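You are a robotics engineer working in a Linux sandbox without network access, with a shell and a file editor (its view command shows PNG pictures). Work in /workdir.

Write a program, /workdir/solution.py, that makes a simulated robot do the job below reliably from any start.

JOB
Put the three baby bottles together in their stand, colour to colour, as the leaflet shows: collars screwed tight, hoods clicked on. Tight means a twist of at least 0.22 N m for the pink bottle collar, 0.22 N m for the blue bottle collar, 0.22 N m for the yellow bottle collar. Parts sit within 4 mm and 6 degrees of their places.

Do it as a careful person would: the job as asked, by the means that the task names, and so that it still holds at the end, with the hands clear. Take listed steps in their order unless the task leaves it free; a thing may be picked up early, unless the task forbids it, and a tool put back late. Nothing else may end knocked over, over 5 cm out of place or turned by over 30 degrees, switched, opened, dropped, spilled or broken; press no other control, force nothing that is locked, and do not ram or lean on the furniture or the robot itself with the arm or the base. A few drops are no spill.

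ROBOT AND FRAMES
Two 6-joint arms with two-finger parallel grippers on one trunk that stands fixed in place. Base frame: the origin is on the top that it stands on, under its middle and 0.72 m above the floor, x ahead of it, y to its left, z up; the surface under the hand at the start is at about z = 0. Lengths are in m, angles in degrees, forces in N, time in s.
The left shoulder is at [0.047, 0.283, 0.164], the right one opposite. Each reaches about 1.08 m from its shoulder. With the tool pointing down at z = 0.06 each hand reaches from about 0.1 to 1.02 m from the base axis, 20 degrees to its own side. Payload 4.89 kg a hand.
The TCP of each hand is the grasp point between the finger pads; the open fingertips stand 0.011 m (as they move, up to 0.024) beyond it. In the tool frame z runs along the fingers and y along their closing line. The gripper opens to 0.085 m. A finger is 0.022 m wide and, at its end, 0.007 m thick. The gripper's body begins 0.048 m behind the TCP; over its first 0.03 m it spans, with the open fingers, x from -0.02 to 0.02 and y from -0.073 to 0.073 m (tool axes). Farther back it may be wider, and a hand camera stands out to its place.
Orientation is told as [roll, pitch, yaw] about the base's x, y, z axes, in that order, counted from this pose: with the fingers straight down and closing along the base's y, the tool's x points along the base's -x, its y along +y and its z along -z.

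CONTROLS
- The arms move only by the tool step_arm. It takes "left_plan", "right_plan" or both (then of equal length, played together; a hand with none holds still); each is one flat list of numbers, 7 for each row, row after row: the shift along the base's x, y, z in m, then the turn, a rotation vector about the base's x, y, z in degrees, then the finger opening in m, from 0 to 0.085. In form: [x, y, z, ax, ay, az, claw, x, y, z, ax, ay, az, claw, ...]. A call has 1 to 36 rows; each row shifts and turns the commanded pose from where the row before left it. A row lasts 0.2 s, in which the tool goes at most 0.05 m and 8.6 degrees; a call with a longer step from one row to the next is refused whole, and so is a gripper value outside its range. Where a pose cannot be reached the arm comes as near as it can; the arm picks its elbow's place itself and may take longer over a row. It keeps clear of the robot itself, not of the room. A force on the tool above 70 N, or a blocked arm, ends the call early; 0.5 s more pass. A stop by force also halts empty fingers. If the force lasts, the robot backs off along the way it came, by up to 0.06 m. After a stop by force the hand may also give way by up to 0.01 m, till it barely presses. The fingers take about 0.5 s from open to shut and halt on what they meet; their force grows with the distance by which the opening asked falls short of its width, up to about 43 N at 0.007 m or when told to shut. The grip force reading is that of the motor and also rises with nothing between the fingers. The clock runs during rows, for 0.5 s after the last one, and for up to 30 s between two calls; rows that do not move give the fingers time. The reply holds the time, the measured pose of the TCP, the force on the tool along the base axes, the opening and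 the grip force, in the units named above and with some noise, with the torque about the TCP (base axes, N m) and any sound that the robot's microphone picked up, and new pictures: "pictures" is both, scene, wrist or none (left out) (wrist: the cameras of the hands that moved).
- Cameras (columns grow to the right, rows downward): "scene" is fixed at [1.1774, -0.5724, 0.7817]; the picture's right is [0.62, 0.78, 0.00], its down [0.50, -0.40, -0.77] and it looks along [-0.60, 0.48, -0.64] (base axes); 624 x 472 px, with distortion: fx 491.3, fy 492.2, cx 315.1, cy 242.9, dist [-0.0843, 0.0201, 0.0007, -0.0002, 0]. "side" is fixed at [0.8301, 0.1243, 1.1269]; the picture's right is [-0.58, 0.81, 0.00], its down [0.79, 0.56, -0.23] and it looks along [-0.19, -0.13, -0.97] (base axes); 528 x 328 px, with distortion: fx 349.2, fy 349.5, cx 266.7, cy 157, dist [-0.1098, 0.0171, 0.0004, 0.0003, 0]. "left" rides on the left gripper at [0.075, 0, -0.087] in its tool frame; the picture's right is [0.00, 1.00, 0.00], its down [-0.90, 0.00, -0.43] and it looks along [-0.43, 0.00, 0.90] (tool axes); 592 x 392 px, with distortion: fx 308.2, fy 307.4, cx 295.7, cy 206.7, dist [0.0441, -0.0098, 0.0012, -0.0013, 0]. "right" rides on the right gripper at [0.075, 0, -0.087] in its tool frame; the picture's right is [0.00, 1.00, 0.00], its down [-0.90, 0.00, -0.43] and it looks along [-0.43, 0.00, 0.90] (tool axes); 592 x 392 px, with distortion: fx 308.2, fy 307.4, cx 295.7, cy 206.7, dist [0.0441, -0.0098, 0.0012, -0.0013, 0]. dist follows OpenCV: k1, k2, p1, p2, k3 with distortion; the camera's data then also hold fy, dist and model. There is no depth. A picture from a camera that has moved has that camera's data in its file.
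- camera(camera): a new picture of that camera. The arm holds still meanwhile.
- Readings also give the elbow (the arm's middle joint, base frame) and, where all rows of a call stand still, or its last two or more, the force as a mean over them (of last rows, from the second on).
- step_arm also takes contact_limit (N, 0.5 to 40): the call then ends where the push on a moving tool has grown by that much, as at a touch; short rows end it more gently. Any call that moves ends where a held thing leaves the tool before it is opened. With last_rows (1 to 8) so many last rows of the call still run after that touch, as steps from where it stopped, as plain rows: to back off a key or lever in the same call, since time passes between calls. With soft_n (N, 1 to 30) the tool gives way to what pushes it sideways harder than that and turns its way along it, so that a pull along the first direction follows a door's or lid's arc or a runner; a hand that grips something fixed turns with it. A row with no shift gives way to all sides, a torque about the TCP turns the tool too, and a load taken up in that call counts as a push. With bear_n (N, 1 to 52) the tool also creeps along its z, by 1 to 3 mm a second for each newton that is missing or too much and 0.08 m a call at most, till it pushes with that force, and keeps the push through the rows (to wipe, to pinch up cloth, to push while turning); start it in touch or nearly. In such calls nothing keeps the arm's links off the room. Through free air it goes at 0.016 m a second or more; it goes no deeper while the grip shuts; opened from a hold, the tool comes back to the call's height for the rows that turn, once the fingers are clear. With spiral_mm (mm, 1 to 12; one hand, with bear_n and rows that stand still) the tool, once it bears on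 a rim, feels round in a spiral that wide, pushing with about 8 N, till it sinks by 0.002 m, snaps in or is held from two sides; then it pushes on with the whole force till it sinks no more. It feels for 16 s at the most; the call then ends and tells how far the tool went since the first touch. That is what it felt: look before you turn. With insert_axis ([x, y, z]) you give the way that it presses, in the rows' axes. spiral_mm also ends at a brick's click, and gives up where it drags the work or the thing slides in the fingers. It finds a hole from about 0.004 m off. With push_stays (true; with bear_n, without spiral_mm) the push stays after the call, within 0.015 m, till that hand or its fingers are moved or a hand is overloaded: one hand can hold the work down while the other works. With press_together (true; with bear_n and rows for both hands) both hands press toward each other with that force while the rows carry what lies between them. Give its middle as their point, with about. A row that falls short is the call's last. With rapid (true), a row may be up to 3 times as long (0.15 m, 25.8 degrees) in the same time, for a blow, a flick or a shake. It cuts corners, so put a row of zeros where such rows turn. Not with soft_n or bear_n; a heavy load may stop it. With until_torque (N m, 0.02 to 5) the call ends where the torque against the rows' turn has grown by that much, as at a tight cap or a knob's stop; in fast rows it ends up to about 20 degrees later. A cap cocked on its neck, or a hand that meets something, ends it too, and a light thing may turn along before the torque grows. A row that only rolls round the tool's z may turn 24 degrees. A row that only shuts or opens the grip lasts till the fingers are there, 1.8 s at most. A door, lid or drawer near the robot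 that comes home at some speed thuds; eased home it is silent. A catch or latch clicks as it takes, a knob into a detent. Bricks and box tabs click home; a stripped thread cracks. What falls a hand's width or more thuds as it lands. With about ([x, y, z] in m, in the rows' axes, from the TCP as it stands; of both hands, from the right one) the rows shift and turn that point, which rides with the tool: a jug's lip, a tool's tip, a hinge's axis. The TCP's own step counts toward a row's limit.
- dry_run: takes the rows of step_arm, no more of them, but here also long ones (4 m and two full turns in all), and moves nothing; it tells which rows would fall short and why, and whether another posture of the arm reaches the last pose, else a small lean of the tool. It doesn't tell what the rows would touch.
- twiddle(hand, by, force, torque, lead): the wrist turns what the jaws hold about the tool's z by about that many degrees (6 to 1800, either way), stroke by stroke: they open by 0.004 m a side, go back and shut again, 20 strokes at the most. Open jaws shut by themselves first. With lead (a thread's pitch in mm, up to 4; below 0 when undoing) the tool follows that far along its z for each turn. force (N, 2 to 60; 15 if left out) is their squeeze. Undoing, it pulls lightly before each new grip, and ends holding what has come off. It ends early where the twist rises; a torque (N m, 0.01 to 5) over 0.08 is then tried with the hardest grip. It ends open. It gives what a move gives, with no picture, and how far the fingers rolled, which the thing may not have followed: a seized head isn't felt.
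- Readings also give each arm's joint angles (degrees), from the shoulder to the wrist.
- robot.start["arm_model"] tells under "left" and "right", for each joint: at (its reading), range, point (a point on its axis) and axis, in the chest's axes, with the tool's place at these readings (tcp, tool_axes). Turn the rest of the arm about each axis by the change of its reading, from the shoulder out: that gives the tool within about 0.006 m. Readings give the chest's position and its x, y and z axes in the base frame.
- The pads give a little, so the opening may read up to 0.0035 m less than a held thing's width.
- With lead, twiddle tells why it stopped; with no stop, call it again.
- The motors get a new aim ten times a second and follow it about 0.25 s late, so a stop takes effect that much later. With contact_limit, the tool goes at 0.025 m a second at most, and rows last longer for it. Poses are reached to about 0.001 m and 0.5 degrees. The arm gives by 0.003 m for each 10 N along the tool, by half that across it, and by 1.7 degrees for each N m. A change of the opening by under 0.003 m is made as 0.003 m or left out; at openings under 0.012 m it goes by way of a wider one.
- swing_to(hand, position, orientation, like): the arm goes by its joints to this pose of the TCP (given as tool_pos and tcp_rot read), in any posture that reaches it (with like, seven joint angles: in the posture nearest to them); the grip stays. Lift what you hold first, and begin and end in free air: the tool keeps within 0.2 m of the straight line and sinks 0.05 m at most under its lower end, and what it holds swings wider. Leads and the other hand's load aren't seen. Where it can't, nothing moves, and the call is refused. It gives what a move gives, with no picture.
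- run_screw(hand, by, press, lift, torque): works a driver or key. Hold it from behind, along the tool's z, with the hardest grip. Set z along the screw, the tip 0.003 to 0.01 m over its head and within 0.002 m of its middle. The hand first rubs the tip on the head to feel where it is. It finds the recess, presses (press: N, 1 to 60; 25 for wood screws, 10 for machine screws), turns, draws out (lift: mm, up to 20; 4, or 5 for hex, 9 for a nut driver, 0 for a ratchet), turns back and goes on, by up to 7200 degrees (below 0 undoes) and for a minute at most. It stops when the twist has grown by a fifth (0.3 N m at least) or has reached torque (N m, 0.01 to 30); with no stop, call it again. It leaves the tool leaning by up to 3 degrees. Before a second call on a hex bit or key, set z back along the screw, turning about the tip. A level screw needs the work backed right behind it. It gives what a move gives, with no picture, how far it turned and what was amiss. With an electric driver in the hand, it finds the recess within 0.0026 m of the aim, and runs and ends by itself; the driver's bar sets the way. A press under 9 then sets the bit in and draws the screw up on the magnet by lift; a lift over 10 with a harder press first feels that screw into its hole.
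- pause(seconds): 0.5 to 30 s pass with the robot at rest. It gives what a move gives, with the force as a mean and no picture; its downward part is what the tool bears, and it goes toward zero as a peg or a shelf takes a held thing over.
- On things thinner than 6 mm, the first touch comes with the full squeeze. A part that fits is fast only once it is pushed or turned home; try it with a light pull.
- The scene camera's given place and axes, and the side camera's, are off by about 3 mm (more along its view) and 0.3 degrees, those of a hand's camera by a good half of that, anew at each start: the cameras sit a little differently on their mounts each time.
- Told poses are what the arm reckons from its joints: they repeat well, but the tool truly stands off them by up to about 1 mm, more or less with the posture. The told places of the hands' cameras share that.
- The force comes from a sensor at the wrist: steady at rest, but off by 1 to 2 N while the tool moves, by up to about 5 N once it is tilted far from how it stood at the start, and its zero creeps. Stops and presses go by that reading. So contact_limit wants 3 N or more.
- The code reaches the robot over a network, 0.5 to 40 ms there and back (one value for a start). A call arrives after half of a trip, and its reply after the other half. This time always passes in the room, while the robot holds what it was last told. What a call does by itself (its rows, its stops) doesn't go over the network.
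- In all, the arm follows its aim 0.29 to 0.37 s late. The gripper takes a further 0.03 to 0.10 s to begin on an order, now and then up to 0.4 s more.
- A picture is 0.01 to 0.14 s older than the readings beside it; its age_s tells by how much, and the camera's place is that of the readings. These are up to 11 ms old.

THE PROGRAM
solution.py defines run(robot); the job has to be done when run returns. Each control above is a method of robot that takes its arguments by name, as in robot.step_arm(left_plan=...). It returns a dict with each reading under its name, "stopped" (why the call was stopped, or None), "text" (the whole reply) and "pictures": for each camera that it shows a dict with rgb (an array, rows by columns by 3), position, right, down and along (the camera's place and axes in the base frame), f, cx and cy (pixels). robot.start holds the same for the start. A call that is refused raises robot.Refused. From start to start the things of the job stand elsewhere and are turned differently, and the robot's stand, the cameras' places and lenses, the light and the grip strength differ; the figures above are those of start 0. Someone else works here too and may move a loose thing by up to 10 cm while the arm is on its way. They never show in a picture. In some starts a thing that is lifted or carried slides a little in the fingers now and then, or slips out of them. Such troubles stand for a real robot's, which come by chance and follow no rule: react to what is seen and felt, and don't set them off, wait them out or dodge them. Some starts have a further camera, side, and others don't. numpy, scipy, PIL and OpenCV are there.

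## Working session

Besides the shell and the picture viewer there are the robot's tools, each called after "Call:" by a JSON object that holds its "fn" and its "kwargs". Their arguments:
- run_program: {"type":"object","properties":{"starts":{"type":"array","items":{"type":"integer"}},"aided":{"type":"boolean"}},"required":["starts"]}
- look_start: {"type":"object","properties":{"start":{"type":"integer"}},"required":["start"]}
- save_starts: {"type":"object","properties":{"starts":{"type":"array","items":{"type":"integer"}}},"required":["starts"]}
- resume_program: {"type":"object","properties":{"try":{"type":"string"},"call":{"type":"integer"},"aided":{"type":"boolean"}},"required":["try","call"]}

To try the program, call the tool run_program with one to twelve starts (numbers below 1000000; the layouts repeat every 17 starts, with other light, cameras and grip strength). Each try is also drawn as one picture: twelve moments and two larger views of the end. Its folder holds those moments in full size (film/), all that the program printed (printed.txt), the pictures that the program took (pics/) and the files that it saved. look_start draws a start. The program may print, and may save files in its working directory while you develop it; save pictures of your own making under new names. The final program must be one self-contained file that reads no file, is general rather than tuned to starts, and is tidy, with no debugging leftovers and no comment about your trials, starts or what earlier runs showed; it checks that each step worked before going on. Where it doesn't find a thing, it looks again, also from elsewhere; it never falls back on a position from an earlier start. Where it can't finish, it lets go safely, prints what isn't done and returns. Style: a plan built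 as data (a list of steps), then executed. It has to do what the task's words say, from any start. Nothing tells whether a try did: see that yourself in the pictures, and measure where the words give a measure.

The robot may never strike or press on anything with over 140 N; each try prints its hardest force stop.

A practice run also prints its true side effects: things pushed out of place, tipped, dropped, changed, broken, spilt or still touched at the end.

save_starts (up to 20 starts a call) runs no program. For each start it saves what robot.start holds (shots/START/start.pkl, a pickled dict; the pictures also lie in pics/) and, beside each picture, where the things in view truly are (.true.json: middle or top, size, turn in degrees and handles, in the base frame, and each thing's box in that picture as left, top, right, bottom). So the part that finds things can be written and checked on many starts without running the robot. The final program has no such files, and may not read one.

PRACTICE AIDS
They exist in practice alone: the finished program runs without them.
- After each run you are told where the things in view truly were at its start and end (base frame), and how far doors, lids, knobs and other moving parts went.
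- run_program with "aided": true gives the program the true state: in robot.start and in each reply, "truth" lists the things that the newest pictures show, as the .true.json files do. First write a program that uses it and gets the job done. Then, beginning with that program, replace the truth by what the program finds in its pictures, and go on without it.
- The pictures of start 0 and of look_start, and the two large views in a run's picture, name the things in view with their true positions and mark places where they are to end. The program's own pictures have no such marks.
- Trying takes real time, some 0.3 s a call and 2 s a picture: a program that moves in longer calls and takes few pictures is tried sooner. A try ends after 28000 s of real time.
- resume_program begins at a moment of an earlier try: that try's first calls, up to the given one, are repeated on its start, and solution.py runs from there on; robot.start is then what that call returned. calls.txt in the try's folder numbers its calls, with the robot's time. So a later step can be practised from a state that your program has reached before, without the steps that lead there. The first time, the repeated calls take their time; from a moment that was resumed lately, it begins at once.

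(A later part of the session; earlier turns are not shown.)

```bash
cd /workdir && cat src/e_arm.py src/g_grasp.py
```

```text
# ---------------------------------------------------------------------------- moving an arm

CRUISE = 0.115          # away from its ends a way keeps above all that can stand on the table
MARGIN = 0.015          # least gap to obstacles on the way
APPROACH = 0.06         # the hand comes and goes this far along its fingers
JOINT_COST = np.array([1.0, 1.0, 0.7, 0.5, 0.5, 0.35])
JOINT_REACH = np.radians([0.9, 0.8, 0.6, 0.35, 0.3, 0.12])
AIM = np.array([-0.24, 0.0, 0.97])     # a line of sight that passes well clear of the fingers


class Arm:
    """One arm: its last readings, what it holds, and its moves."""

    def __init__(self, robot, side, things):
        self.robot, self.side, self.things = robot, side, things
        self.chain = Chain(robot.start["arm_model"][side], np.array(robot.start["chest position"]))
        self.other = None
        self.home = self.open_ground = None
        self.mount = np.zeros(6)
        self.opening = FULL_OPEN
        self.held = self.grip = None        # the part, in the tool's frame, and the grip on it
        self.claims = []        # postures that it is about to take
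        self.mishaps = []       # postures in which something has gone wrong
        self.random = np.random.default_rng(0)
        self.read(robot.start)

    def read(self, reply):
        def reading(name):
            return np.array(reply[f"{self.side}_{name}"])

        self.position = reading("tool_pos")
        self.axes = (Rotation.from_euler("xyz", reading("tcp_rot"), degrees=True).as_matrix()
                     @ TOOL_DOWN)
        self.force, self.torque = reading("ft_force"), reading("wrist_torque")
        self.width = float(np.clip(reading("gripper_width"), 0, FULL_OPEN))
        self.pinches = reading("gripper_force") > 1.0 and self.width > 0.002
        self.posture = self.chain.solve(self.position, self.axes)

    def load(self):
        """What it holds, in the base frame."""
        return self.held.carried(self.position, self.axes)

    def spheres(self):
        hand = hand_spheres(self.width if self.grip else self.opening)
        return hand if self.held is None else np.vstack([hand, self.held.spheres()])

    def body(self, posture=None, spheres=None):
        """This arm as obstacles for the other one."""
        position, axes, links = self.chain.frames(self.posture if posture is None else posture)
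        spheres = self.spheres() if spheres is None else spheres
        return [*(replace(link, radius=link.radius + berth) for link, berth in zip(links, BERTHS)),
                self.chain.pedestal(), Spheres(position + spheres[:, :3] @ axes.T, spheres[:, 3])]

    def fixtures(self, without=()):
        """All that stands still; the room beyond the work is unknown, and is fenced off."""
        places = np.reshape([thing.centre[:2] for thing in self.things], (-1, 2))
        fence = Fence(np.vstack([places - 0.14, [-0.26, -0.64]]).min(axis=0),
                      np.vstack([places + 0.14, [0.98, 0.64]]).max(axis=0))
        return [fence, *MAST, *(solid for thing in self.things if thing not in without
                                for solid in thing.obstacles())]

    def obstacles(self, without=()):
        return self.fixtures(without) + [solid for posture in (None, *self.other.claims)
                                         for solid in self.other.body(posture)]

    def gaps(self, postures, spheres, obstacles, floor=0.0):
        """Clearance of each posture; -1 where it is out of reach."""
        gaps = np.full(postures.shape[:-1], -1.0)
        valid = self.chain.slack(postures) > 0
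        valid[valid] = self.open_ground[self.ground_cells(postures[valid])]
        if valid.any():
            gaps[valid] = self.chain.clearance(postures[valid], spheres, obstacles, floor)
        return gaps

    def wariness(self, postures):
        """From 0 up: how near postures are to those of earlier mishaps."""
        return sum(np.nan_to_num(np.exp(-(norm((postures - mishap) * JOINT_COST) / 10) ** 2))
                   for mishap in self.mishaps)

    def ground_cells(self, postures):
        return tuple(np.round((postures[..., :2] - Chain.LOW[:2]) / 2).astype(int).T)

    def settle_in(self):
        """Work out which headings and leans the upper arm can get to, and a place to rest."""
        grid = np.stack(np.meshgrid(*map(np.arange, Chain.LOW[:2], Chain.HIGH[:2] + 2, (2, 2)),
                                    90, 0, 90, 0, indexing="ij"), axis=-1)[:, :, 0, 0, 0, 0]
        gaps = self.chain.upper_clearance(self.chain.frames(grid)[2], self.fixtures())
        here = self.ground_cells(self.posture)
        regions, _ = ndimage.label(gaps > min(MARGIN, gaps[here] - 0.001))
        self.open_ground = regions == regions[here]
        outward = np.sign(self.chain.base[1])
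        homes = np.array([[outward * head, lean, 65 - lean, 0, 90, 0]
                          for head in (40, 25, 10, -5, -20) for lean in (-30, -15, -45, 0)])
        aside = [solid for thing in self.things if thing.shape is LEAFLET for way in (-1, 1)
                 for solid in thing.moved(way * 0.04 * thing.axes[:, 0]).obstacles()]
        gaps = self.gaps(homes, self.spheres(), self.fixtures() + aside)
        self.home = homes[np.argmax(np.minimum(gaps, MARGIN + 0.005))]

    # ---- rows

    def run(self, steps, still=0, **options):
        """Play steps of shift and turn; returns the last reply."""
        steps = np.vstack([np.reshape(steps, (-1, 6)), np.zeros((still, 6))])
        rows = np.column_stack([steps, np.full(len(steps), self.opening)])
        for first in range(0, len(rows), 36):
            reply = self.robot.step_arm(
                **{f"{self.side}_plan": rows[first:first + 36].ravel().tolist()}, **options)
            self.read(reply)
            self.other.read(reply)
            if reply["stopped"]:
                break
        return reply

    def shift(self, shift=(0, 0, 0), spin=(0, 0, 0), pace=0.03, spin_pace=7.0, **options):
        """Move by this much, in a straight line and in rows of at most the pace."""
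        count = int(max(norm(np.array(shift)) / pace, norm(np.array(spin)) / spin_pace)) + 1
        return self.run(np.tile(np.append(shift, spin) / count, (count, 1)), **options)

    def move(self, position, axes, **options):
        spin = Rotation.from_matrix(axes @ self.axes.T).as_rotvec(degrees=True)
        return self.shift(position - self.position, spin, **options)

    def go(self, position, axes, **options):
        """A move that nothing should stop."""
        if stopped := self.move(position, axes, **options)["stopped"]:
            raise Trouble(f"the {self.side} hand was stopped: {stopped}")

    def back_off(self):
        self.shift(-APPROACH * self.axes[:, 2], pace=0.015)

    def set_opening(self, opening):
        self.opening = opening
        return self.run([], still=2)

    def pose_for(self, held, part):
        """The tool's pose, nearest to the present one, in which it has the part like this."""
        axes = shortest_turn(self.axes @ held.axis, part.axis) @ self.axes
        return part.position - axes @ held.position, axes

    # ---- ways through the room

    def waypoints(self, ends):
        """Postures to try between two ends: first above them, then near them and anywhere."""
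        places, frames, _ = self.chain.frames(ends)
        above = [self.chain.solve(place + lift * UP - back * frame[:, 2]
                                  - inward * unit(place - self.chain.base), frame)
                 for back, inward in ((0, 0), (0.08, 0), (0, 0.1)) for lift in (0.16, 0.08, 0.26)
                 for place, frame in zip(places, frames)]
        spots = self.random.uniform([0.1, -0.55, 0.28], [0.7, 0.55, 0.6], (100, 3))
        wrists = self.random.uniform([-180, -35], [180, 35], (100, 2))
        anywhere = self.chain.solve(spots, np.array([tool_axes(*wrist) for wrist in wrists]))
        mixed = np.where(self.random.random((100, 6)) < 0.6, np.tile(ends, (50, 1)), anywhere)
        near = np.tile(ends, (50, 1)) + self.random.normal(0, 12 / JOINT_COST, (100, 6))
        postures = np.vstack([above, self.random.permutation(np.vstack([anywhere, mixed, near]))])
        return postures[self.chain.slack(postures) > 0]

    def route(self, goal):
        """Postures to pass on a free way to the goal, or None."""
        spheres, obstacles = self.spheres(), self.obstacles()
        ends = np.array([self.posture, goal])
        places, end_gaps = self.chain.frames(ends)[0], self.chain.clearance(ends, spheres, obstacles)

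        def reach(a, b):
            """The last free posture on the way from a to b."""
            postures = np.linspace(a, b, int(np.abs(a - b) @ JOINT_REACH / 0.02) + 2)
            away = norm(self.chain.frames(postures)[0][:, None, :2] - places[:, :2]).min(axis=1)
            floor = np.clip(1.5 * (away[:, None] - 0.04), 0, CRUISE)
            gone = np.abs(postures[:, None] - ends) @ JOINT_REACH
            needed = np.minimum(MARGIN, (end_gaps - 0.002 + 0.02 * gone).min(axis=1))
            free = self.chain.clearance(postures, spheres, obstacles, floor) >= needed
            return b if free.all() else postures[max(free.argmin() - 2, 0)]

        def shortened(way):
            stops, way = [way[0]], [stop for a, b in zip(way, way[1:])
                                    for stop in np.linspace(a, b, 4)[1:]]
            while way:
                last = next((k for k in range(len(way) - 1, 0, -1)
                             if (reach(stops[-1], way[k]) == way[k]).all()), 0)
                stops, way = stops + [way[last]], way[last + 1:]
            return stops

        if end_gaps[1] < -0.003:
            return None
        if (reach(*ends) == goal).all():
            return ends
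        trees = [[[end]] for end in ends]       # free ways from either end, grown till they meet
        for count, target in enumerate(self.waypoints(ends).repeat(2, axis=0)):
            for tree in trees[::(-1) ** count]:
                branch = min(tree, key=lambda way: norm((way[-1] - target) * JOINT_COST))
                wanted, target = target, reach(branch[-1], target)
                tree.append([*branch, target])
            if (target == wanted).all():
                return shortened(shortened(trees[1][-1] + trees[0][-1][-2::-1])[::-1])
        return None

    def follow(self, way):
        steps = []
        for a, b in zip(way, way[1:]):
            for count in itertools.count(2):
                places, frames, _ = self.chain.frames(np.linspace(a, b, count))
                shifts = np.diff(places, axis=0)
                spins = Rotation.from_matrix(frames[1:] @ np.swapaxes(frames[:-1], 1, 2)) \
                    .as_rotvec(degrees=True)
                if norm(shifts).max() < 0.045 and norm(spins).max() < 8.3:
                    break
            steps.append(np.hstack([shifts, spins]))
        reply = self.run(np.vstack(steps), still=1)
        if reply["stopped"] or norm(self.position - places[-1]) > 0.006:
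            raise Trouble(f"the {self.side} arm did not arrive: {reply['stopped']}")

    def travel(self, *goals):
        """Go to the first of these postures to which there is a way."""
        for goal in goals:
            way = self.route(goal)
            if way is not None:
                return self.follow(way)
        raise Trouble(f"the {self.side} arm finds no free way")

    def park(self):
        if np.abs(self.posture - self.home).max() > 2:
            self.travel(self.home)

    # ---- looking

    def view(self, picture, mount):
        view = View(picture, mount)
        view.screens = [thing.obstacles()[0] for thing in self.things if thing.shape is LEAFLET]
        for arm in (self, self.other):
            links, pedestal = arm.chain.frames(arm.posture)[2], arm.chain.pedestal()
            for link in links[:-1 if mount is arm.mount else None]:
                view.hide(np.linspace(link.start, link.end, 8), link.radius)
            view.hide(np.linspace(pedestal.foot, pedestal.foot + 0.15 * UP, 3), pedestal.radius)
            shapes = [shape for side in (-1, 1) for shape in finger_shapes(arm.width, side)]
            bulk = hand_spheres(arm.width)[sum(map(len, shapes)):]
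            for shape in shapes + ([] if mount is arm.mount else [bulk[:-4], *bulk[-4:, None]]):
                view.hide(arm.position + shape[:, :3] @ arm.axes.T, shape[:, 3])
        return view

    def picture(self):
        return self.view(self.robot.camera(camera=self.side)["pictures"][self.side], self.mount)

    def lookouts(self, target, distance, tilt, unlike=(), without=()):
        """Postures, best first, from which the camera sees the target from about this distance
        and tilt from the vertical, and from other sides than the given views."""
        frames = np.array([tool_axes(yaw, pitch) for yaw in range(0, 360, 15)
                           for pitch in (-50, -35, -20, -5, 14, 30, 45, 60, 75)] * 3)
        distances = distance * np.repeat([1, 1.2, 1.45], len(frames) // 3)
        sights = frames @ unit(AIM)
        eyes = target - distances[:, None] * sights
        postures = self.chain.solve(eyes - frames @ CAMERA_AT, frames)
        costs = (norm((postures - self.posture) * JOINT_COST) + 400 * (distances / distance - 1)
                 + 4 * np.abs(angle_between(sights, -UP) - tilt) + 100 * self.wariness(postures))
        if self.other.held:     # its fingers would hide the part
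            costs += 60 * (np.abs(sights @ self.other.axes[:, 1]) > 0.76)
        for view in unlike:
            apart = angle_between(sights, unit(target - view.position))
            costs += 6 * np.maximum(min(1.5 * tilt, 60) - apart, 0)
        lines = np.linspace(eyes, target - 0.04 * sights, 12, axis=1)
        screens = self.fixtures(without) + self.other.body(spheres=hand_spheres(self.other.width))
        good = ((self.gaps(postures, self.spheres(), self.obstacles(), CRUISE - MARGIN)
                 > MARGIN + 0.005) & (clearance(lines, 0.0, screens) > 0.015))
        return postures[good][np.argsort(costs[good])], np.sort(costs[good])

    def look(self, *where, **how):
        self.travel(*self.lookouts(*where, **how)[0][:4])
        return self.picture()

# ---------------------------------------------------------------------------- choosing grasps

LIFT = 0.06
SWEEP = 36.0            # of a stroke of the wrist while the other hand holds the bottle
ROLLS = np.arange(0, 360, 10.0)
SLANTS = (0, 15, 30, 45, 60, 70, 78, 84, 90)
SPARE_SLANTS = (*SLANTS, 105, 120, 135, 150, 165, 180)
Grasp = namedtuple("Grasp", "cost arm grip held posture")
Meeting = namedtuple("Meeting", "posture grasps")   # the first hand's posture, the second's grasps


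def in_hand(part, grip, slant):
    """The part in the tool's frame, with its axis at this angle to the fingers."""
    sine, cosine = np.sin(np.radians(slant)), np.cos(np.radians(slant))
    axis, tip = np.array([sine, 0, -cosine]), fingertip(grip.width)
    if grip in part.shape.grips:
        anchor = np.array([-0.005 * sine, 0, tip - grip.depth])
        height = grip.height + (anchor - [-0.011 * np.sign(sine), 0, tip]) @ axis
    else:
        anchor, height = np.array([0, 0, tip - grip.depth]), grip.height
    return replace(part, position=anchor - height * axis, axes=frame_around(axis))


def holds(part, grips, slants):
    """Each way to hold a part so that only the pads touch it, with its penalty; best first."""
    signed = sorted({sign * slant for slant in slants for sign in (1, -1)} - {-180})
    options = [(grip.penalty + abs(slant - slants[0]) / 45, grip, slant)
               for grip in grips for slant in signed]
    for penalty, grip, slant in sorted(options):
        held = in_hand(part, grip, slant)
        hand = np.vstack([hand_spheres(grip.width), hand_spheres(grip.opening)])
        hand = hand[hand[:, 3] > 0]
        if clearance(hand[:, :3], hand[:, 3], held.obstacles(), floor=-1.0) > 0.001:
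            yield penalty, grip, held


def tool_poses(held, part):
    """The poses of the tool, all round the part's axis, in which it has the part like this."""
    axes = frame_around(part.axis) @ turn(ROLLS[:, None] * UP) @ frame_around(held.axis).T
    return part.position - axes @ held.position, axes


def pose_costs(arm, positions, axes, stations, obstacles):
    """How tight it is for the arm at each pose of the tool, taken over all stations: spheres
    on the tool, and a shift from that pose."""
    gaps, slack = np.full(len(axes), np.inf), np.full(len(axes), np.inf)
    for spheres, shift in stations:
        alive = gaps > 0.0015
        if alive.any():
            postures = arm.chain.solve(positions + shift, axes)[alive]
            gaps[alive] = np.minimum(gaps[alive], arm.gaps(postures, spheres, obstacles, -0.012))
            slack[alive] = np.minimum(slack[alive], arm.chain.slack(postures))
    costs = 4 * np.clip(1 - gaps / 0.014, 0, 1) ** 2 + np.clip(1 - slack / 12, 0, 1)
    return np.where(gaps > 0.0015, costs, np.inf)


def hold_costs(arm, held, grip, part, rise, obstacles):
    """For each of the tool's poses round the part: the posture, and how awkward it is to come
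    along the fingers, shut them and rise by this much."""
    positions, axes = tool_poses(held, part)
    shut, wide = hand_spheres(grip.width), hand_spheres(grip.opening)
    boards = [thing.obstacles()[0] for thing in arm.things if thing.shape is BOARD]
    hands = positions[:, None] + shut[:, :3] @ np.swapaxes(axes, 1, 2)
    above = clearance(hands, shut[:, 3], boards) > 0.0012
    stations = [(np.vstack([shut, wide]), 0),
                *((wide, -share * APPROACH * axes[above, :, 2]) for share in (1, 0.5, 0.25)),
                *((shut, share * rise * UP) for share in (1, 0.5, 0.25) if rise)]
    costs = np.full(len(axes), np.inf)
    costs[above] = pose_costs(arm, positions[above], axes[above], stations, obstacles)
    postures = arm.chain.solve(positions, axes)
    return postures, costs + 2 * arm.wariness(postures)


def beside(arm, *without):
    """What a hand has to keep clear of when it works down on the table or a board."""
    return arm.fixtures([*without, *(thing for thing in arm.things if thing.shape is BOARD)])


def placing_costs(arm, held, grip, goal, without=()):
    obstacles = beside(arm, *without) + arm.other.body(arm.other.home)
    return hold_costs(arm, held, grip, goal, goal.shape.hover - goal.shape.seat, obstacles)


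def best_grasps(arms, part, options, others=None, goal=None, without=()):
    """Grasps of a part, best first; with a goal, those that can also put it there. Others are
    the solids of a hand that has the part; without them the other arm is taken to be at rest."""
    grasps = []
    for penalty, grip, held in options:
        if grasps and penalty > grasps[0].cost:
            break
        for arm in arms:
            obstacles = beside(arm, part, *without) + (others or arm.other.body(arm.other.home))
            postures, costs = hold_costs(arm, held, grip, part, 0 if others else LIFT, obstacles)
            if goal and np.isfinite(costs).any():
                costs += placing_costs(arm, held, grip, goal, [part, *without])[1].min()
            costs += (penalty + angle_between(tool_poses(held, part)[1][..., 2], -UP) / 60
                      + np.nan_to_num(norm((postures - arm.posture) * JOINT_COST)) / 300)
            grasps += [Grasp(costs[k], arm, grip, held, postures[k]) for k in np.argsort(costs)[:3]
                       if np.isfinite(costs[k])]
        grasps.sort(key=lambda grasp: grasp.cost)
    return grasps


def free_air(arm, held, above):
    """Postures in which the arm has a part well up in the air, not far from a place."""
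    count = 400
    places = above * [1, 1, 0] + arm.random.uniform([-0.05, -0.15, 0.2], [0.15, 0.15, 0.38],
                                                    (count, 3))
    leans = heading(arm.random.uniform(0, 360, count)) * arm.random.uniform(0, 80, (count, 1))
    axes = turn(leans) @ turn(arm.random.uniform(0, 360, (count, 1)) * UP) @ TOOL_DOWN
    postures = arm.chain.solve(places, axes)
    spheres = np.vstack([hand_spheres(FULL_OPEN), held.spheres()])
    return postures[(arm.gaps(postures, spheres, arm.fixtures(), CRUISE) > 0.025)
                    & (arm.chain.slack(postures) > 15)][:40]


def best_meeting(grasp, postures, options, sweep=0.0, **terms):
    """Where the hand with this grasp best offers its part to the other hand, or None. It is
    left room to open, and to turn by the sweep or else to draw back."""
    arm, options, meetings = grasp.arm, list(options), []
    wide = np.vstack([hand_spheres(grasp.grip.width), hand_spheres(grasp.grip.opening)])
    for posture in postures:
        position, axes, _ = arm.chain.frames(posture)
        then = (posture + [0, 0, 0, 0, 0, sweep] if sweep
                else arm.chain.solve(position - APPROACH * axes[:, 2], axes))
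        if arm.gaps(then[None], wide, arm.fixtures(terms["without"]))[0] > 0.003:
            others = [solid for step in np.linspace(posture, then, 3) for solid in arm.body(step, wide)]
            grasps = best_grasps([arm.other], grasp.held.carried(position, axes), options, others,
                                 **terms)
            meetings += [Meeting(posture, grasps)] if grasps else []
            if len(meetings) == 3:
                break
    return min(meetings, key=lambda meeting: meeting.grasps[0].cost, default=None)


def fetching(arms, part, goal):
    """Grasps of a part, and the meeting at which it has to change hands, if any."""
    shape = part.shape
    grasps = best_grasps(arms, part, holds(part, shape.grips, SLANTS), goal=goal)
    if grasps:
        return grasps, None
    slants = sorted(SPARE_SLANTS, key=lambda slant: abs(slant - part.tilt))
    grasps = best_grasps(arms, part, holds(part, shape.spare_grips, slants))
    grasps += best_grasps(arms, part, holds(part, shape.grips, SLANTS))
    for grasp in list({id(grasp.held): grasp for grasp in grasps[::-1]}.values())[::-1][:4]:
        meeting = best_meeting(grasp, free_air(grasp.arm, grasp.held, goal.position),
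                               holds(part, shape.grips[::2], SLANTS[::2]), goal=goal, without=[part])
        if meeting:
            return [grasp], meeting
    return None


def tightening(arms, bottle):
    """A grasp of a closed bottle's collar, the meeting at which the other hand holds the bottle,
    and whether it has to be lifted out of the stand for that."""
    grip = CLOSED.grips[0]
    held = in_hand(bottle, grip, 0)
    side_holds = list(holds(bottle, CLOSED.spare_grips[:2], (70, 80, 60, 90)))
    ways = []
    for arm in arms:
        postures, costs = placing_costs(arm, held, grip, bottle, [bottle])
        good = np.flatnonzero(costs < min(costs.min(), 4) + 1.2)
        ways += [(Grasp(costs[good[0]], arm, grip, held, postures[good[0]]),
                  postures[good][np.argsort(np.abs(postures[good, 5]))])] if len(good) else []
    for lifted, (grasp, postures) in itertools.product((False, True), ways):
        places = free_air(grasp.arm, held, bottle.position) if lifted else postures[::2]
        meeting = best_meeting(grasp, places, side_holds, SWEEP, without=[bottle])
        if meeting and (lifted or meeting.grasps[0].cost < 4):
            return grasp._replace(posture=postures[0]), meeting, lifted
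    return None


def pushing(arms, thing, shift):
    """An arm, and postures from which its shut fingers can push a thing along: the leaflet by
    its side edge, a part low down behind its middle."""
    way, shut = unit(shift), hand_spheres(0.0)
    if thing.shape is LEAFLET:
        side, run_up, limit = -np.sign(way @ thing.axes[:, 0]), 0.036, 2.5
        spots = thing.place(np.array([[side * 0.21, up, 0] for up in (0.05, 0.08, 0.11, 0.14)]))
    else:
        points, run_up, limit = thing.place(thing.shape.points), 0.02, 12.0
        spots = [[*(thing.centre + ((faces - thing.centre) @ way).min() * way)[:2], tips + 0.013]
                 for tips in thing.lowest + np.array([0.007, 0.014, 0.022])
                 if len(faces := points[points[:, 2] > tips + 0.004])]
    frames = np.array([turn(lean * heading(towards)) @ tool_axes(yaw) for yaw in range(0, 360, 15)
                       for lean, towards in [(0, 0), *((20, a) for a in range(0, 360, 90))]])
    axes = np.tile(frames, (len(spots), 1, 1))
    starts = np.repeat(spots, len(frames), axis=0) - 0.012 * axes[..., 2] - run_up * way
    stroke = shift + (run_up - 0.012) * way
    for arm in sorted(arms, key=lambda arm: norm(arm.chain.base - spots[0])):
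        others = arm.fixtures([thing]) + arm.other.body(arm.other.home)
        costs = (pose_costs(arm, starts, axes, [(shut, 0), (shut, 0.05 * UP)],
                            others + thing.obstacles())
                 + pose_costs(arm, starts, axes, [(shut, shift), (shut, shift + 0.05 * UP)],
                              others + thing.moved(shift).obstacles())
                 + pose_costs(arm, starts, axes, [(shut, k / 4 * stroke) for k in (4, 3, 2, 1)],
                              others))
        best = [k for k in np.argsort(costs + starts[:, 2])[:4] if costs[k] < limit]
        if best:
            return arm, arm.chain.solve(starts[best], axes[best])
    return None
```

```bash
cd /workdir && cat src/h_table.py
```

```text
# ---------------------------------------------------------------------------- knowing the table

SURVEY_SPOTS = [(0.62, 0.15), (0.62, 0.42), (0.4, 0.48), (0.38, 0.2), (0.16, 0.15)]
LEAFLET_PLACES = (0.0, 0.02, -0.02, 0.035, -0.035)      # how far aside it may be slid


def kind(shape, colour):
    """Vents and teats suit any bottle."""
    return shape, "" if shape in (VENT, TEAT) else colour


class Table:
    """The two arms, and all that is known of the things on the table."""

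    def __init__(self, robot):
        self.robot, self.things = robot, []
        self.arms = Arm(robot, "left", self.things), Arm(robot, "right", self.things)
        self.arms[0].other, self.arms[1].other = self.arms[::-1]
        self.stand = self.leaflet = self.leaflet_was = None
        self.stacks = {colour: [] for colour in COLOURS}    # the parts in place, bottom first
        self.spare = [kind(shape, colour) for shape in (BOTTLE, VENT, TEAT, COLLAR, HOOD)
                      for colour in COLOURS]                # those that are not
        self.askew = {}                                     # those that lie on top of a stack
        self.earlier_views = {}
        self.taken = None                                   # the last part picked up, as it lay

    def stacked(self):
        return sum(self.stacks.values(), list(self.askew.values()))

    def loose(self):
        return [thing for thing in self.things if thing.shape.grips and thing not in self.stacked()]

    def missing(self):
        """Whether a part is neither in place nor known to lie somewhere."""
        return len(self.loose()) + len(self.askew) < len(self.spare)

    def around(self, place, without=(), within=0.14):
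        """The things that may hide something at this place."""
        return [thing for thing in self.things if thing not in without and thing.shape is not BOARD
                and norm((thing.centre - place)[:2]) < within + 0.1 * (thing.shape is STAND)]

    def seat(self, shape, colour):
        """A part as it should stand on the stack of this colour."""
        stack = self.stacks[colour]
        place = (stack[-1].position if stack and stack[0].shape is not shape
                 else self.stand.place(MM * np.array([*SOCKETS[colour], 0])))
        return Thing(*kind(shape, colour), np.append(place[:2], shape.seat), np.eye(3))

    def has(self, shape, colour):
        return any(part.shape is shape for part in self.stacks[colour])

    def add_to_stack(self, part, colour):
        """Note a part that was seen on top of this stack, in its place or askew."""
        same = [other for other in self.loose()
                if other.shape is part.shape and norm(other.centre - part.centre) < 0.03]
        self.things[:] = [thing for thing in self.things if thing not in same] + [part]
        if self.is_seated(part, colour):
            part.axes, part.position = np.eye(3), np.append(part.centre[:2], part.shape.seat)
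            self.spare.remove((part.shape, part.colour))
            self.stacks[colour].append(part)
        else:
            self.askew[colour] = part

    def take_off_stack(self, colour):
        part = self.stacks[colour].pop()
        self.spare.append((part.shape, part.colour))
        self.things.remove(part)
        return part

    def clear_way(self, arm):
        """Get the other arm out of this one's way."""
        try:
            arm.other.park()
        except Trouble:
            arm.park()
            arm.other.park()

    def looks(self, place, distance, tilts, arm=None, without=(), unlike=()):
        """Views of a place from different sides, by this arm or else the one that sees it best."""
        def ease(arm):
            costs = arm.lookouts(place, distance, tilts[0], without=without)[1]
            return np.mean(costs[:20]) if len(costs) else np.inf

        arm, views = arm if arm and np.isfinite(ease(arm)) else min(self.arms, key=ease), []
        self.clear_way(arm)
        arm.opening = FULL_OPEN
        for tilt in tilts:
            views.append(arm.look(place, distance, tilt, unlike=[*unlike, *views], without=without))
        return views

    # ---- the first look round

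    def get_bearings(self):
        """Find the leaflet and the stand from high up, then calibrate the cameras on the stand."""
        first, mounts = self.arms[0], {arm.side: arm.mount for arm in self.arms}
        views = [first.view(picture, mounts.get(name, np.zeros(6)))
                 for name, picture in self.robot.start["pictures"].items()]
        for dip, spin in ((25, 0), (0, 90), (0, -90), (10, 160)):
            for arm in self.arms:
                head, lean = arm.posture[0], min(arm.posture[1], 0)
                arm.follow([arm.posture, np.array([head, lean, 65 - lean, dip, 90, spin])])
            views += [arm.picture() for arm in self.arms]
            views.append(first.view(self.robot.camera(camera="scene")["pictures"]["scene"],
                                    np.zeros(6)))
            self.leaflet, self.stand = find_leaflet(views), find_stand(views)
            if all(thing and thing.support > BELIEVABLE for thing in (self.leaflet, self.stand)):
                break
        else:
            raise Trouble("the stand or the leaflet is nowhere to be seen")
        self.stand.position[2] = 0.0
        self.things += [self.leaflet, self.stand]
        for arm in self.arms:
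            arm.settle_in()
        views = [view for view in views if any(view.mount is arm.mount for arm in self.arms)]
        for arm in self.arms:
            own = self.looks(self.stand.centre, 0.28, (35, 10, 45, 25), arm, [self.stand])
            self.stand.become(refit(self.stand, own, LEVEL, reaches=WIDE, calibrate=True))
            views += own
        self.survey(views)

    def survey(self, views=()):
        """Look over the whole table, each time from other sides than before."""
        views = list(views)
        for arm in self.arms[::-1]:
            for x, y in SURVEY_SPOTS:
                spot = (x, y * np.sign(arm.chain.base[1]), 0.02)
                if self.leaflet.obstacles()[0].distance(np.array(spot)) > 0.09:
                    before = self.earlier_views.setdefault(spot, [])
                    with suppress(Trouble):
                        before += self.looks(np.array(spot), 0.36, (25 if before else 10,), arm,
                                             self.loose(), before[-2:])
                        views.append(before[-1])
        for view in views:
            view.follow_mount()
        if self.leaflet_was is None:
            self.refit_leaflet(views, WIDE)
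            self.leaflet_was = replace(self.leaflet)
        volume = Volume(views, 0.004, PART_LEVELS)
        if not any(thing.shape is BOARD for thing in self.things):
            self.things += find_boards(volume, views)
        self.review(volume, views, self.loose())
        for arm in self.arms:
            arm.settle_in()

    def review(self, volume, views, parts):
        """Bring the loose parts up to date. Those given should show in the views; if one does
        not, it stays as a faint obstacle till it turns up elsewhere."""
        loose = self.loose()
        earlier = [part for part in loose if part not in parts]
        for part in parts:
            earlier += [refit(part, nearest_views(part, views), reaches=WIDE,
                              among=self.around(part.centre, [part])),
                        replace(part, support=BELIEVABLE + 0.03)]
        fixed = [thing for thing in self.things if thing not in loose]
        found = find_parts(volume, views, self.spare, fixed, earlier)
        boards = [thing for thing in fixed if thing.shape is BOARD]
        for post in find_posts(volume, found, boards):
            posts = [thing.position for thing in fixed if thing.shape is POST]
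            if len(posts) < len(COLOURS) and all(norm(post.position - p) > 0.03 for p in posts):
                fixed.append(post)
        self.things[:] = fixed + [grounded(part, boards) for part in found]

    # ---- closer looks

    def inspect(self, part, arm=None):
        """Look at a loose part closely, following it if it has moved; returns it and the views."""
        for _ in range(3):
            spot = part.centre
            views = self.looks(spot, 0.24, (28, 28), arm, [part])
            self.review(Volume(views, 0.004, PART_LEVELS, spot[:2] - 0.17, spot[:2] + 0.17), views,
                        [other for other in self.loose() if norm(other.centre - spot) < 0.13])
            alike = [other for other in self.loose() if norm(other.centre - spot) < 0.17
                     and (other.shape, other.colour) == (part.shape, part.colour)]
            part = min(alike, key=lambda other: norm(other.centre - spot), default=None)
            if part is None:
                break
            if part.support <= BELIEVABLE + 0.04:
                self.things.remove(part)
                break
            if norm(part.centre - spot) < 0.03:
                return part, views
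        raise Trouble("the part is not where it was")

    def is_seated(self, part, colour):
        """A collar may lie cocked on top of its thread; screwing takes it down."""
        off = part.position - self.seat(part.shape, colour).position
        tilt, aside, above = (10, 0.0045, 0.006) if part.shape is COLLAR else (5.5, 0.0035, 0.003)
        return part.tilt < tilt and norm(off[:2]) < aside and -THREAD - 0.002 < off[2] < above

    def move_stand(self, fitted):
        fitted = fitted.moved(-fitted.position[2] * UP)
        for part in self.stacked():
            part.become(part.seen_from(self.stand.position, self.stand.axes)
                        .carried(fitted.position, fitted.axes))
        self.stand.become(fitted)

    def follow_stand(self, views, among=()):
        """The stand slides easily: refit it, with all that is in it. Tells whether it shows."""
        stand = refit(self.stand, views, LEVEL, reaches=WIDE,
                      among=[*among, *self.around(self.stand.centre, [self.stand], 0.2)])
        if stand.support > BELIEVABLE:
            self.move_stand(stand)
        return stand.support > BELIEVABLE

    def refit_stacked(self, part, views, among=()):
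        seen = refit(part, views, STACKED, among=[*among, *self.around(part.centre, [part])])
        if seen.support < BELIEVABLE / 2:
            raise Trouble(f"the {part} is not in its place")
        part.position = np.append(seen.position[:2], part.position[2])

    def check_stack(self, colour, coming):
        """After a mishap: find the stand again, and see which parts are in place on it. The part
        that was coming may have fallen into place as well, or lie askew on top."""
        stack = self.stacks[colour]
        spot = self.seat(coming, colour).centre
        views = self.looks(spot, 0.28, (25, 55, 55), without=self.stacked() + [self.stand])
        if not self.follow_stand(views):
            stand = find_stand(views)
            if stand is None or stand.support < BELIEVABLE:
                raise Trouble("the stand is not where it was")
            self.move_stand(stand)
        top = self.askew.pop(colour, None)
        if top is None and kind(coming, colour) in self.spare and not self.has(coming, colour):
            top = self.seat(coming, colour)
        self.things[:] = [thing for thing in self.things if thing is not top]
        if top:
            seen = settle(top, views, reaches=WIDE, among=self.around(spot))
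            if seen.support > BELIEVABLE + 0.1 and seen.position[2] > top.shape.seat - 0.007:
                return self.add_to_stack(seen, colour)
        while stack:
            top = self.take_off_stack(colour)
            seen = settle(top, views, reaches=WIDE, among=self.around(spot))
            if seen.support > BELIEVABLE / 2:
                return self.add_to_stack(seen if seen.support > BELIEVABLE else top, colour)

    # ---- making room

    def put_at(self, thing, pose):
        thing.become(pose)
        if thing is self.leaflet:
            for arm in self.arms:
                arm.settle_in()

    def refit_leaflet(self, views, reaches):
        for view in views:
            view.screens = []
        self.put_at(self.leaflet, refit(self.leaflet, views, LEANING, reaches=reaches))
        for view in views:
            view.screens = self.leaflet.obstacles()[:1]

    def slide(self, thing, shifts, plan):
        """Push a thing by the first of these shifts that lets the plan work; tells if it did."""
        now = replace(thing)
        for arm in self.arms:
            self.clear_way(arm)
        for shift in shifts:
            if push := pushing(self.arms, thing, shift):
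                self.put_at(thing, now.moved(shift))
                helps = plan()
                self.put_at(thing, now)
                if helps:
                    self.push(thing, *push, shift)
                    return True
        return False

    def push(self, thing, arm, postures, shift):
        arm.set_opening(0.0)
        arm.travel(*postures)
        hand, ahead = arm.body()[-1], np.outer(np.arange(0, 0.06, MM), unit(shift))
        gaps = clearance(hand.centres + ahead[:, None], hand.radii, thing.obstacles(), floor=-1.0)
        arm.shift(shift + ahead[np.argmax(gaps < 0)] + 0.002 * unit(shift), pace=0.004,
                  contact_limit=15)
        arm.shift(-0.02 * unit(shift), pace=0.01)
        arm.back_off()
        self.put_at(thing, thing.moved(shift))
        arm.park()

    def with_room(self, plan):
        """What the plan gives; if it gives nothing, after the leaflet has been slid aside."""
        if found := plan():
            return found
        along = self.leaflet_was.axes[:, 0]
        aside = (self.leaflet.centre - self.leaflet_was.centre) @ along
        shifts = sorted(np.array(LEAFLET_PLACES) - aside, key=abs)[1:]
        if self.slide(self.leaflet, np.outer(shifts, along), plan):
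            views = self.looks(self.leaflet.centre, 0.42, (35, 35), without=[self.leaflet])
            self.refit_leaflet(views, (0.025, 0.02, *WIDE[:5]))
            if found := plan():
                return found
        raise Cramped("there is no room for the hands")

    def push_free(self, part, plan):
        """Push a part that is hemmed in to where the plan works, but not toward the table's edge."""
        def rubs(shift):
            return max(overlap(part.moved(share * shift + 0.002 * UP), thing)
                       for share in (0.2, 0.4, 0.6, 0.8, 1) for thing in self.things
                       if thing is not part)

        table = Delaunay(np.vstack([thing.place(thing.shape.points)[:, :2] for thing in self.things]))
        shifts = [length * heading(angle) for length in (0.04, 0.08) for angle in range(0, 360, 15)]
        shifts = sorted((shift for shift in shifts if rubs(shift) < max(rubs(0 * UP), 0) + 0.003
                         and table.find_simplex((part.centre + shift)[:2]) >= 0),
                        key=lambda shift: max(rubs(shift), 0))
        if part not in self.loose() or not self.slide(part, shifts, plan):
            raise Cramped(f"there is no room for the hands at the {part}")
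```

```bash
cd /workdir && cat src/i_job.py
```

```text
# ---------------------------------------------------------------------------- the job

RUN_DOWN = 720.0        # turn that takes a collar well past the end of its thread
TIGHT = 0.36            # twist aimed at, N m
TIGHT_ENOUGH = 0.28     # twist accepted where the pads slip on the collar
PRESSES = (15, 25, 34, 43, 52)      # forces tried on a hood till it clicks, N


class Job(Table):
    """The actions of the plan. Each checks its own result, and raises Trouble if it is not so."""

    # ---- taking hold and letting go

    def approach(self, grasps, part, views=()):
        """Bring the open fingers round a part, checking on the way that it is still there."""
        arm, grip, held = grasps[0].arm, grasps[0].grip, grasps[0].held
        arm.opening = grip.opening
        places, frames, _ = arm.chain.frames(np.array([grasp.posture for grasp in grasps
                                                       if grasp.held is held and grasp.arm is arm]))
        arm.travel(*arm.chain.solve(places - APPROACH * frames[..., 2], frames))
        view, among = arm.picture(), self.around(part.centre, [part])
        if any(part in stack for stack in self.stacks.values()):
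            self.refit_stacked(part, [view])
        elif refit(part, [view], among=among).support < BELIEVABLE:
            raise Trouble(f"the {part} has been moved")
        else:
            if part.tilt < 8 and arm.other.held is None:
                part.become(part.moved(0, shortest_turn(part.axis, UP)))
            part.become(settle(part, [*views, view], among=among))
        position, axes = arm.pose_for(held, part)
        arm.go(position - 0.7 * APPROACH * axes[:, 2], axes, pace=0.012)
        arm.move(position, axes, pace=0.004, contact_limit=6)
        if norm(arm.position - position) > 0.003:
            raise Trouble(f"the fingers met something on their way to the {part}")
        return arm

    def grasp(self, grasps, part, views=()):
        arm, grip = self.approach(grasps, part, views), grasps[0].grip
        arm.set_opening(grip.squeeze)
        arm.grip = grip
        least = (1 - part.shape.give) * grip.width - 0.008
        if not (arm.pinches and least < arm.width < grip.width + 0.003):
            raise Trouble(f"the fingers did not shut on the {part} as they should")
        return arm

    def carry_off(self, arm, held):
        arm.held = held
        self.taken = arm.load()
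        arm.go(arm.position + LIFT * UP, arm.axes, pace=0.012)

    def release(self, arm):
        arm.set_opening(arm.grip.opening)
        arm.held = arm.grip = None
        arm.back_off()

    def meet(self, arm, meeting):
        """Offer what the arm holds to the other hand, which grips it as well."""
        arm.travel(meeting.posture)
        views = self.both_views(arm, arm.load().centre)
        return self.grasp(meeting.grasps, self.refit_load(arm, views), views)

    def choose(self, shape, colour, plan):
        """The part that is to go on this stack next, and close views of it."""
        def known():
            return sorted((part for part in self.loose()
                           if (part.shape, part.colour) == kind(shape, colour)),
                          key=lambda part: (part.tilt > 45, -part.centre[2]))

        if part := self.askew.get(colour):
            return part, self.looks(part.centre, 0.24, (35, 50), without=self.stacked())
        if not known():
            self.survey()
        if not known():
            raise Trouble(f"no {self.seat(shape, colour)} is to be seen")
        try:
            part, grasps, _ = self.with_room(lambda: plan(known()))
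        except Cramped:
            return self.inspect(self.arms[0].random.choice(known()))
        return self.inspect(part, grasps[0].arm)

    def fetch(self, shape, colour):
        """Pick up a part for this bottle; returns the arm that has it."""
        def plan(parts):
            return next(((part, *way) for part in parts
                         if (way := fetching(self.arms, part, self.seat(shape, colour)))), None)

        part, views = self.choose(shape, colour, plan)
        try:
            _, grasps, meeting = self.with_room(lambda: plan([part]))
        except Cramped:
            self.push_free(part, lambda: plan([part]))
            part, views = self.inspect(part)
            _, grasps, meeting = self.with_room(lambda: plan([part]))
        self.clear_way(grasps[0].arm)
        arm = self.grasp(grasps, part, views)
        self.things.remove(part)
        self.askew.pop(colour, None)
        self.carry_off(arm, grasps[0].held)
        if meeting:
            arm = self.meet(arm, meeting)
            arm.held = meeting.grasps[0].held
            self.release(arm.other)
        return arm

    # ---- putting a part in its place

    def refit_load(self, arm, views):
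        """Measure how a part lies in the hand, as it may have slid or turned between the pads."""
        load = settle(replace(arm.load(), pinch=arm.held.axes[1]), views,
                      Leeway((0.005, 0.0004, 0.005, 1, 10, 1), arm.axes), reaches=WIDE,
                      among=self.around(arm.position))
        if load.support < BELIEVABLE:
            raise Trouble(f"the {load} is not in the hand")
        arm.held = load.seen_from(arm.position, arm.axes)
        return load

    def both_views(self, arm, spot, without=()):
        """The view of the arm's own camera, and one from the side by the other arm's."""
        views = [arm.picture()]
        arm.other.opening = FULL_OPEN
        with suppress(Trouble):
            views.append(arm.other.look(spot, 0.24, 60, unlike=views, without=without))
        return views

    def hover(self, arm, goal, rise):
        """Carry the part to this height over its goal."""
        self.clear_way(arm)
        postures, costs = placing_costs(arm, arm.held, arm.grip, goal)
        costs += np.nan_to_num(norm((postures - arm.posture) * JOINT_COST)) / 300
        places, frames, _ = arm.chain.frames(postures[[k for k in np.argsort(costs)[:5]
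                                                       if np.isfinite(costs[k])]])
        arm.travel(*arm.chain.solve(places + rise * UP, frames))

    def align(self, arm, colour):
        """Set the part upright over what it is to stand on, going by pictures that show both."""
        shape, stack = arm.held.shape, self.stacks[colour]
        goal, rise = self.seat(shape, colour), shape.hover - shape.seat
        position, axes = arm.pose_for(arm.held, goal)
        arm.claims = [arm.chain.solve(position - back * axes[:, 2], axes) for back in (0, APPROACH)]
        views = self.both_views(arm, goal.position + 0.7 * rise * UP, [self.stand, *stack])
        arm.claims = []
        cameras = [arm, arm.other][:len(views)]
        for _ in range(4):
            load = self.refit_load(arm, views)
            if not self.follow_stand(views, [load]) and not stack:
                raise Trouble("the stand is not where it was")
            if stack:
                self.refit_stacked(stack[-1], views, [load])
            goal = self.seat(shape, colour)
            arm.go(*arm.pose_for(arm.held, goal.moved(rise * UP)), pace=0.008, spin_pace=3.0)
            if norm((load.position - goal.position)[:2]) < 0.004 and load.tilt < 4:
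                return goal, cameras
            views = [camera.picture() for camera in cameras]
        raise Trouble(f"the {goal} does not come to rest over its place")

    @staticmethod
    def lower(arm, goal):
        """Let the part down gently, easing it in if it catches; tells whether it is down."""
        def left():
            return (arm.load().position - goal.position)[2]

        arm.shift(-(left() + 0.001) * UP, pace=0.0025, contact_limit=4)
        if left() > 0.002:
            arm.run([], still=min(6 + int(left() / MM), 30), bear_n=7, insert_axis=[0, 0, -1])
        if left() > 0.003:
            arm.run([], still=8, bear_n=7, insert_axis=[0, 0, -1], spiral_mm=3)
        return left() < 0.003

    def put(self, shape, colour):
        if colour in self.askew:        # it may have slid into place by now
            self.check_stack(colour, shape)
        if not self.has(shape, colour):
            self.deliver(self.fetch(shape, colour), colour)

    def deliver(self, arm, colour):
        """Stand what the arm holds on the stack of this colour."""
        shape = arm.held.shape
        self.hover(arm, self.seat(shape, colour), shape.hover - shape.seat + 0.015)
        for _ in range(3):
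            goal, cameras = self.align(arm, colour)
            if self.lower(arm, goal):
                break
            arm.go(arm.position + (shape.hover - arm.load().position[2]) * UP, arm.axes, pace=0.01)
        else:
            raise Trouble(f"the {goal} does not go into its place")
        self.release(arm)
        views = [camera.picture() for camera in cameras]
        self.follow_stand(views, [goal])
        part = settle(self.seat(shape, colour), views, among=self.around(goal.position))
        if part.support < BELIEVABLE or not self.is_seated(part, colour):
            raise Trouble(f"the {part} does not sit right")
        self.add_to_stack(part, colour)
        self.clear_way(arm)

    # ---- collars and hoods

    def from_above(self, part, grip, stack):
        options = [(0.0, grip, in_hand(part, grip, 0))]
        grasps = self.with_room(lambda: best_grasps(self.arms, part, options, without=stack))
        self.clear_way(grasps[0].arm)
        return grasps

    def screw(self, shape, colour):
        """Run the collar down its thread with one hand, till the bottle turns along."""
        stack, grip = self.stacks[colour], shape.grips[0]
        collar = stack[-1]
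        arm = self.approach(self.from_above(collar, grip, stack), collar)
        spins = np.arange(-165.0, 166.0, 5.0)
        postures = np.column_stack([np.tile(arm.posture[:5], (len(spins), 1)), spins])
        free, _ = ndimage.label(arm.gaps(postures, hand_spheres(grip.opening),
                                         arm.obstacles(stack)) > 0.004)
        first, last = spins[free == free[np.abs(spins - arm.posture[5]).argmin()]][[0, -1]]
        turned = 0.0
        while turned < RUN_DOWN:
            arm.set_opening(grip.opening)
            arm.shift(spin=(first - arm.posture[5]) * arm.axes[:, 2], spin_pace=22.0)
            arm.set_opening(grip.squeeze)
            arm.grip, stroke = grip, min(last - first, RUN_DOWN + 30 - turned)
            turned += stroke
            if arm.shift(spin=stroke * arm.axes[:, 2], spin_pace=12.0, bear_n=6,
                         until_torque=0.3)["stopped"]:
                break
        self.release(arm)
        views = self.both_views(arm, collar.centre, stack)
        closed = replace(stack[0], shape=CLOSED, position=np.append(collar.position[:2], CLOSED.seat))
        seen = settle(collar.moved(-THREAD * UP), views, among=self.around(collar.centre, [collar]))
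        if seen.support < BELIEVABLE or seen.tilt > 5 or seen.position[2] > shape.seat - THREAD / 2:
            raise Trouble(f"the {collar} has not gone down its thread")
        self.things[:] = [thing for thing in self.things if thing not in stack] + [closed]
        stack[:] = [closed]

    def tighten(self, shape, colour):
        """Twist the collar tight while the other hand holds the bottle: in the stand if that
        hand can get there, or else above it."""
        self.put(shape, colour)
        bottle = self.stacks[colour][0]
        grasp, meeting, lifted = self.with_room(lambda: tightening(self.arms, bottle))
        self.clear_way(grasp.arm)
        arm = self.grasp([grasp if lifted else grasp._replace(posture=meeting.posture)], bottle)
        if lifted:
            self.take_off_stack(colour)
            self.carry_off(arm, grasp.held)
            holder = self.meet(arm, meeting)
        else:
            holder = self.grasp(meeting.grasps, bottle)
        twist = self.twist(arm)
        if lifted:
            arm.set_opening(grasp.grip.opening)
            arm.set_opening(grasp.grip.squeeze)
        else:
            self.release(arm)
        self.release(holder)
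        if lifted:
            self.deliver(arm, colour)
        if twist < TIGHT_ENOUGH:
            raise Trouble(f"the {colour} collar took only {twist:.2f} N m")
        print(f"{colour} collar: {twist:.2f} N m")

    @staticmethod
    def twist(arm):
        """Turn clockwise, stroke by stroke, till the twist is there; returns the twist."""
        axis, first = arm.axes[:, 2], arm.posture[5]
        for _ in range(20):
            arm.set_opening(arm.grip.opening)
            arm.shift(spin=(first - arm.posture[5]) * axis, spin_pace=12.0, still=2)
            zero = arm.torque @ axis
            arm.set_opening(arm.grip.squeeze)
            arm.shift(spin=(SWEEP - 8) * axis, spin_pace=0.8, until_torque=0.2)
            for _ in range(16):
                arm.shift(spin=0.5 * axis)
                if (twist := zero - arm.torque @ axis) > TIGHT:
                    break
            if twist > TIGHT_ENOUGH:
                break
        return twist

    def press(self, shape, colour):
        """Press on the hood with the fingertips, harder and harder, till it clicks."""
        stack = self.stacks[colour]
        arm = self.approach(self.from_above(stack[-1], ON_HOOD, stack), stack[-1])
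        clicked = any("snap" in arm.run([], still=6, bear_n=force)["text"] for force in PRESSES)
        arm.back_off()
        if not clicked:
            raise Trouble(f"the {stack[-1]} did not click")

    # ---- after a mishap

    def set_down(self, arm):
        """Put what the arm holds back where it was, or on a free spot of a board; upright if
        that can be done."""
        upright, lying, _ = resting_poses(arm.held.shape, arm.held.colour)
        spots = [board.place(np.array([x, y, 0.005])) for board in self.things
                 if board.shape is BOARD for x in (0, -0.07, 0.07) for y in (0, -0.06, 0.06)]
        others = [thing for thing in self.things if thing.shape is not BOARD]
        goals = [pose.moved(spot) for pose in upright + lying[::5] for spot in spots]
        goals = [goal for goal in goals if max(overlap(goal, thing) for thing in others) < -0.02]
        goals = sorted([self.taken, *goals], key=lambda goal: goal.tilt > 15)
        for slip, goal in itertools.product((0.004, 0.02), goals):
            with suppress(Trouble):
                self.hover(arm, goal.moved(slip * UP), 0.04)
                arm.shift(-(0.045 + slip) * UP, pace=0.0025, contact_limit=4)
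                self.things.append(replace(arm.load(), support=BELIEVABLE + 0.1, pinch=(0, 0, 0)))
                return self.release(arm)
        raise Trouble(f"there is no place to put the {arm.held} down")

    def let_go(self):
        """Empty both hands without dropping anything, and bring the arms to rest."""
        for arm in sorted(self.arms, key=lambda arm: arm.held is not None):
            arm.claims = []
            arm.run([], still=2)
            if arm.held and arm.pinches:
                self.set_down(arm)
            elif arm.grip:
                self.release(arm)
            elif clearance(arm.position[None], 0.0, arm.obstacles(), horizon=1.0) < 0.05:
                arm.back_off()
        for arm in self.arms:
            self.clear_way(arm)

    def recover(self, shape, colour):
        """Let go, and find out how things stand."""
        for arm in self.arms:
            arm.mishaps.append(arm.posture)
        self.let_go()
        self.check_stack(colour, shape)
        if self.missing():
            self.survey()


# ---------------------------------------------------------------------------- the plan

Step = namedtuple("Step", "stage action shape colour")
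STAGES = [[(Job.put, BOTTLE)],
          [(Job.put, VENT)],
          [(Job.put, TEAT)],
          [(Job.put, COLLAR), (Job.screw, COLLAR), (Job.tighten, CLOSED)],
          [(Job.put, HOOD), (Job.press, HOOD)]]
PLAN = [Step(stage, action, shape, colour) for stage, actions in enumerate(STAGES)
        for colour in COLOURS for action, shape in actions]
TRIES = 6               # for each stage of each bottle


def describe(step):
    return f"{step.action.__name__} {step.shape.name} ({step.colour})"


def undone_by_mishap(job, step):
    """Steps that have to be done again, as their part is no longer in its place."""
    shapes = [part.shape for part in job.stacks[step.colour]]
    if CLOSED in shapes or (CLOSED, step.colour) in job.spare:
        shapes += [BOTTLE, VENT, TEAT, COLLAR]
    return step.shape not in shapes


def execute(job, done):
    """Do the steps in order. After a failure the other bottles of that stage come first."""
    failures = Counter()
    while True:
        given_up = {colour for (_, colour), count in failures.items() if count >= TRIES}
        steps = [step for step in PLAN if step not in done and step.colour not in given_up]
        if not steps:
            return
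        step = min(steps, key=lambda step: (step.stage, failures[step.stage, step.colour]))
        try:
            if any(arm.grip for arm in job.arms):
                job.let_go()
            step.action(job, step.shape, step.colour)
            done.add(step)
        except (Trouble, job.robot.Refused) as trouble:
            print(f"{describe(step)}: {trouble}")
            failures[step.stage, step.colour] += 1
            with suppress(Trouble, job.robot.Refused):
                job.recover(step.shape, step.colour)
            done -= {step for step in done if undone_by_mishap(job, step)}


def run(robot):
    job, done = Job(robot), set()
    try:
        job.get_bearings()
        execute(job, done)
        job.let_go()
    except (Trouble, robot.Refused) as trouble:
        print(f"stopped: {trouble}")
    missing = [describe(step) for step in PLAN if step not in done]
    print("not done: " + ", ".join(missing) if missing else "all three bottles are assembled")
```

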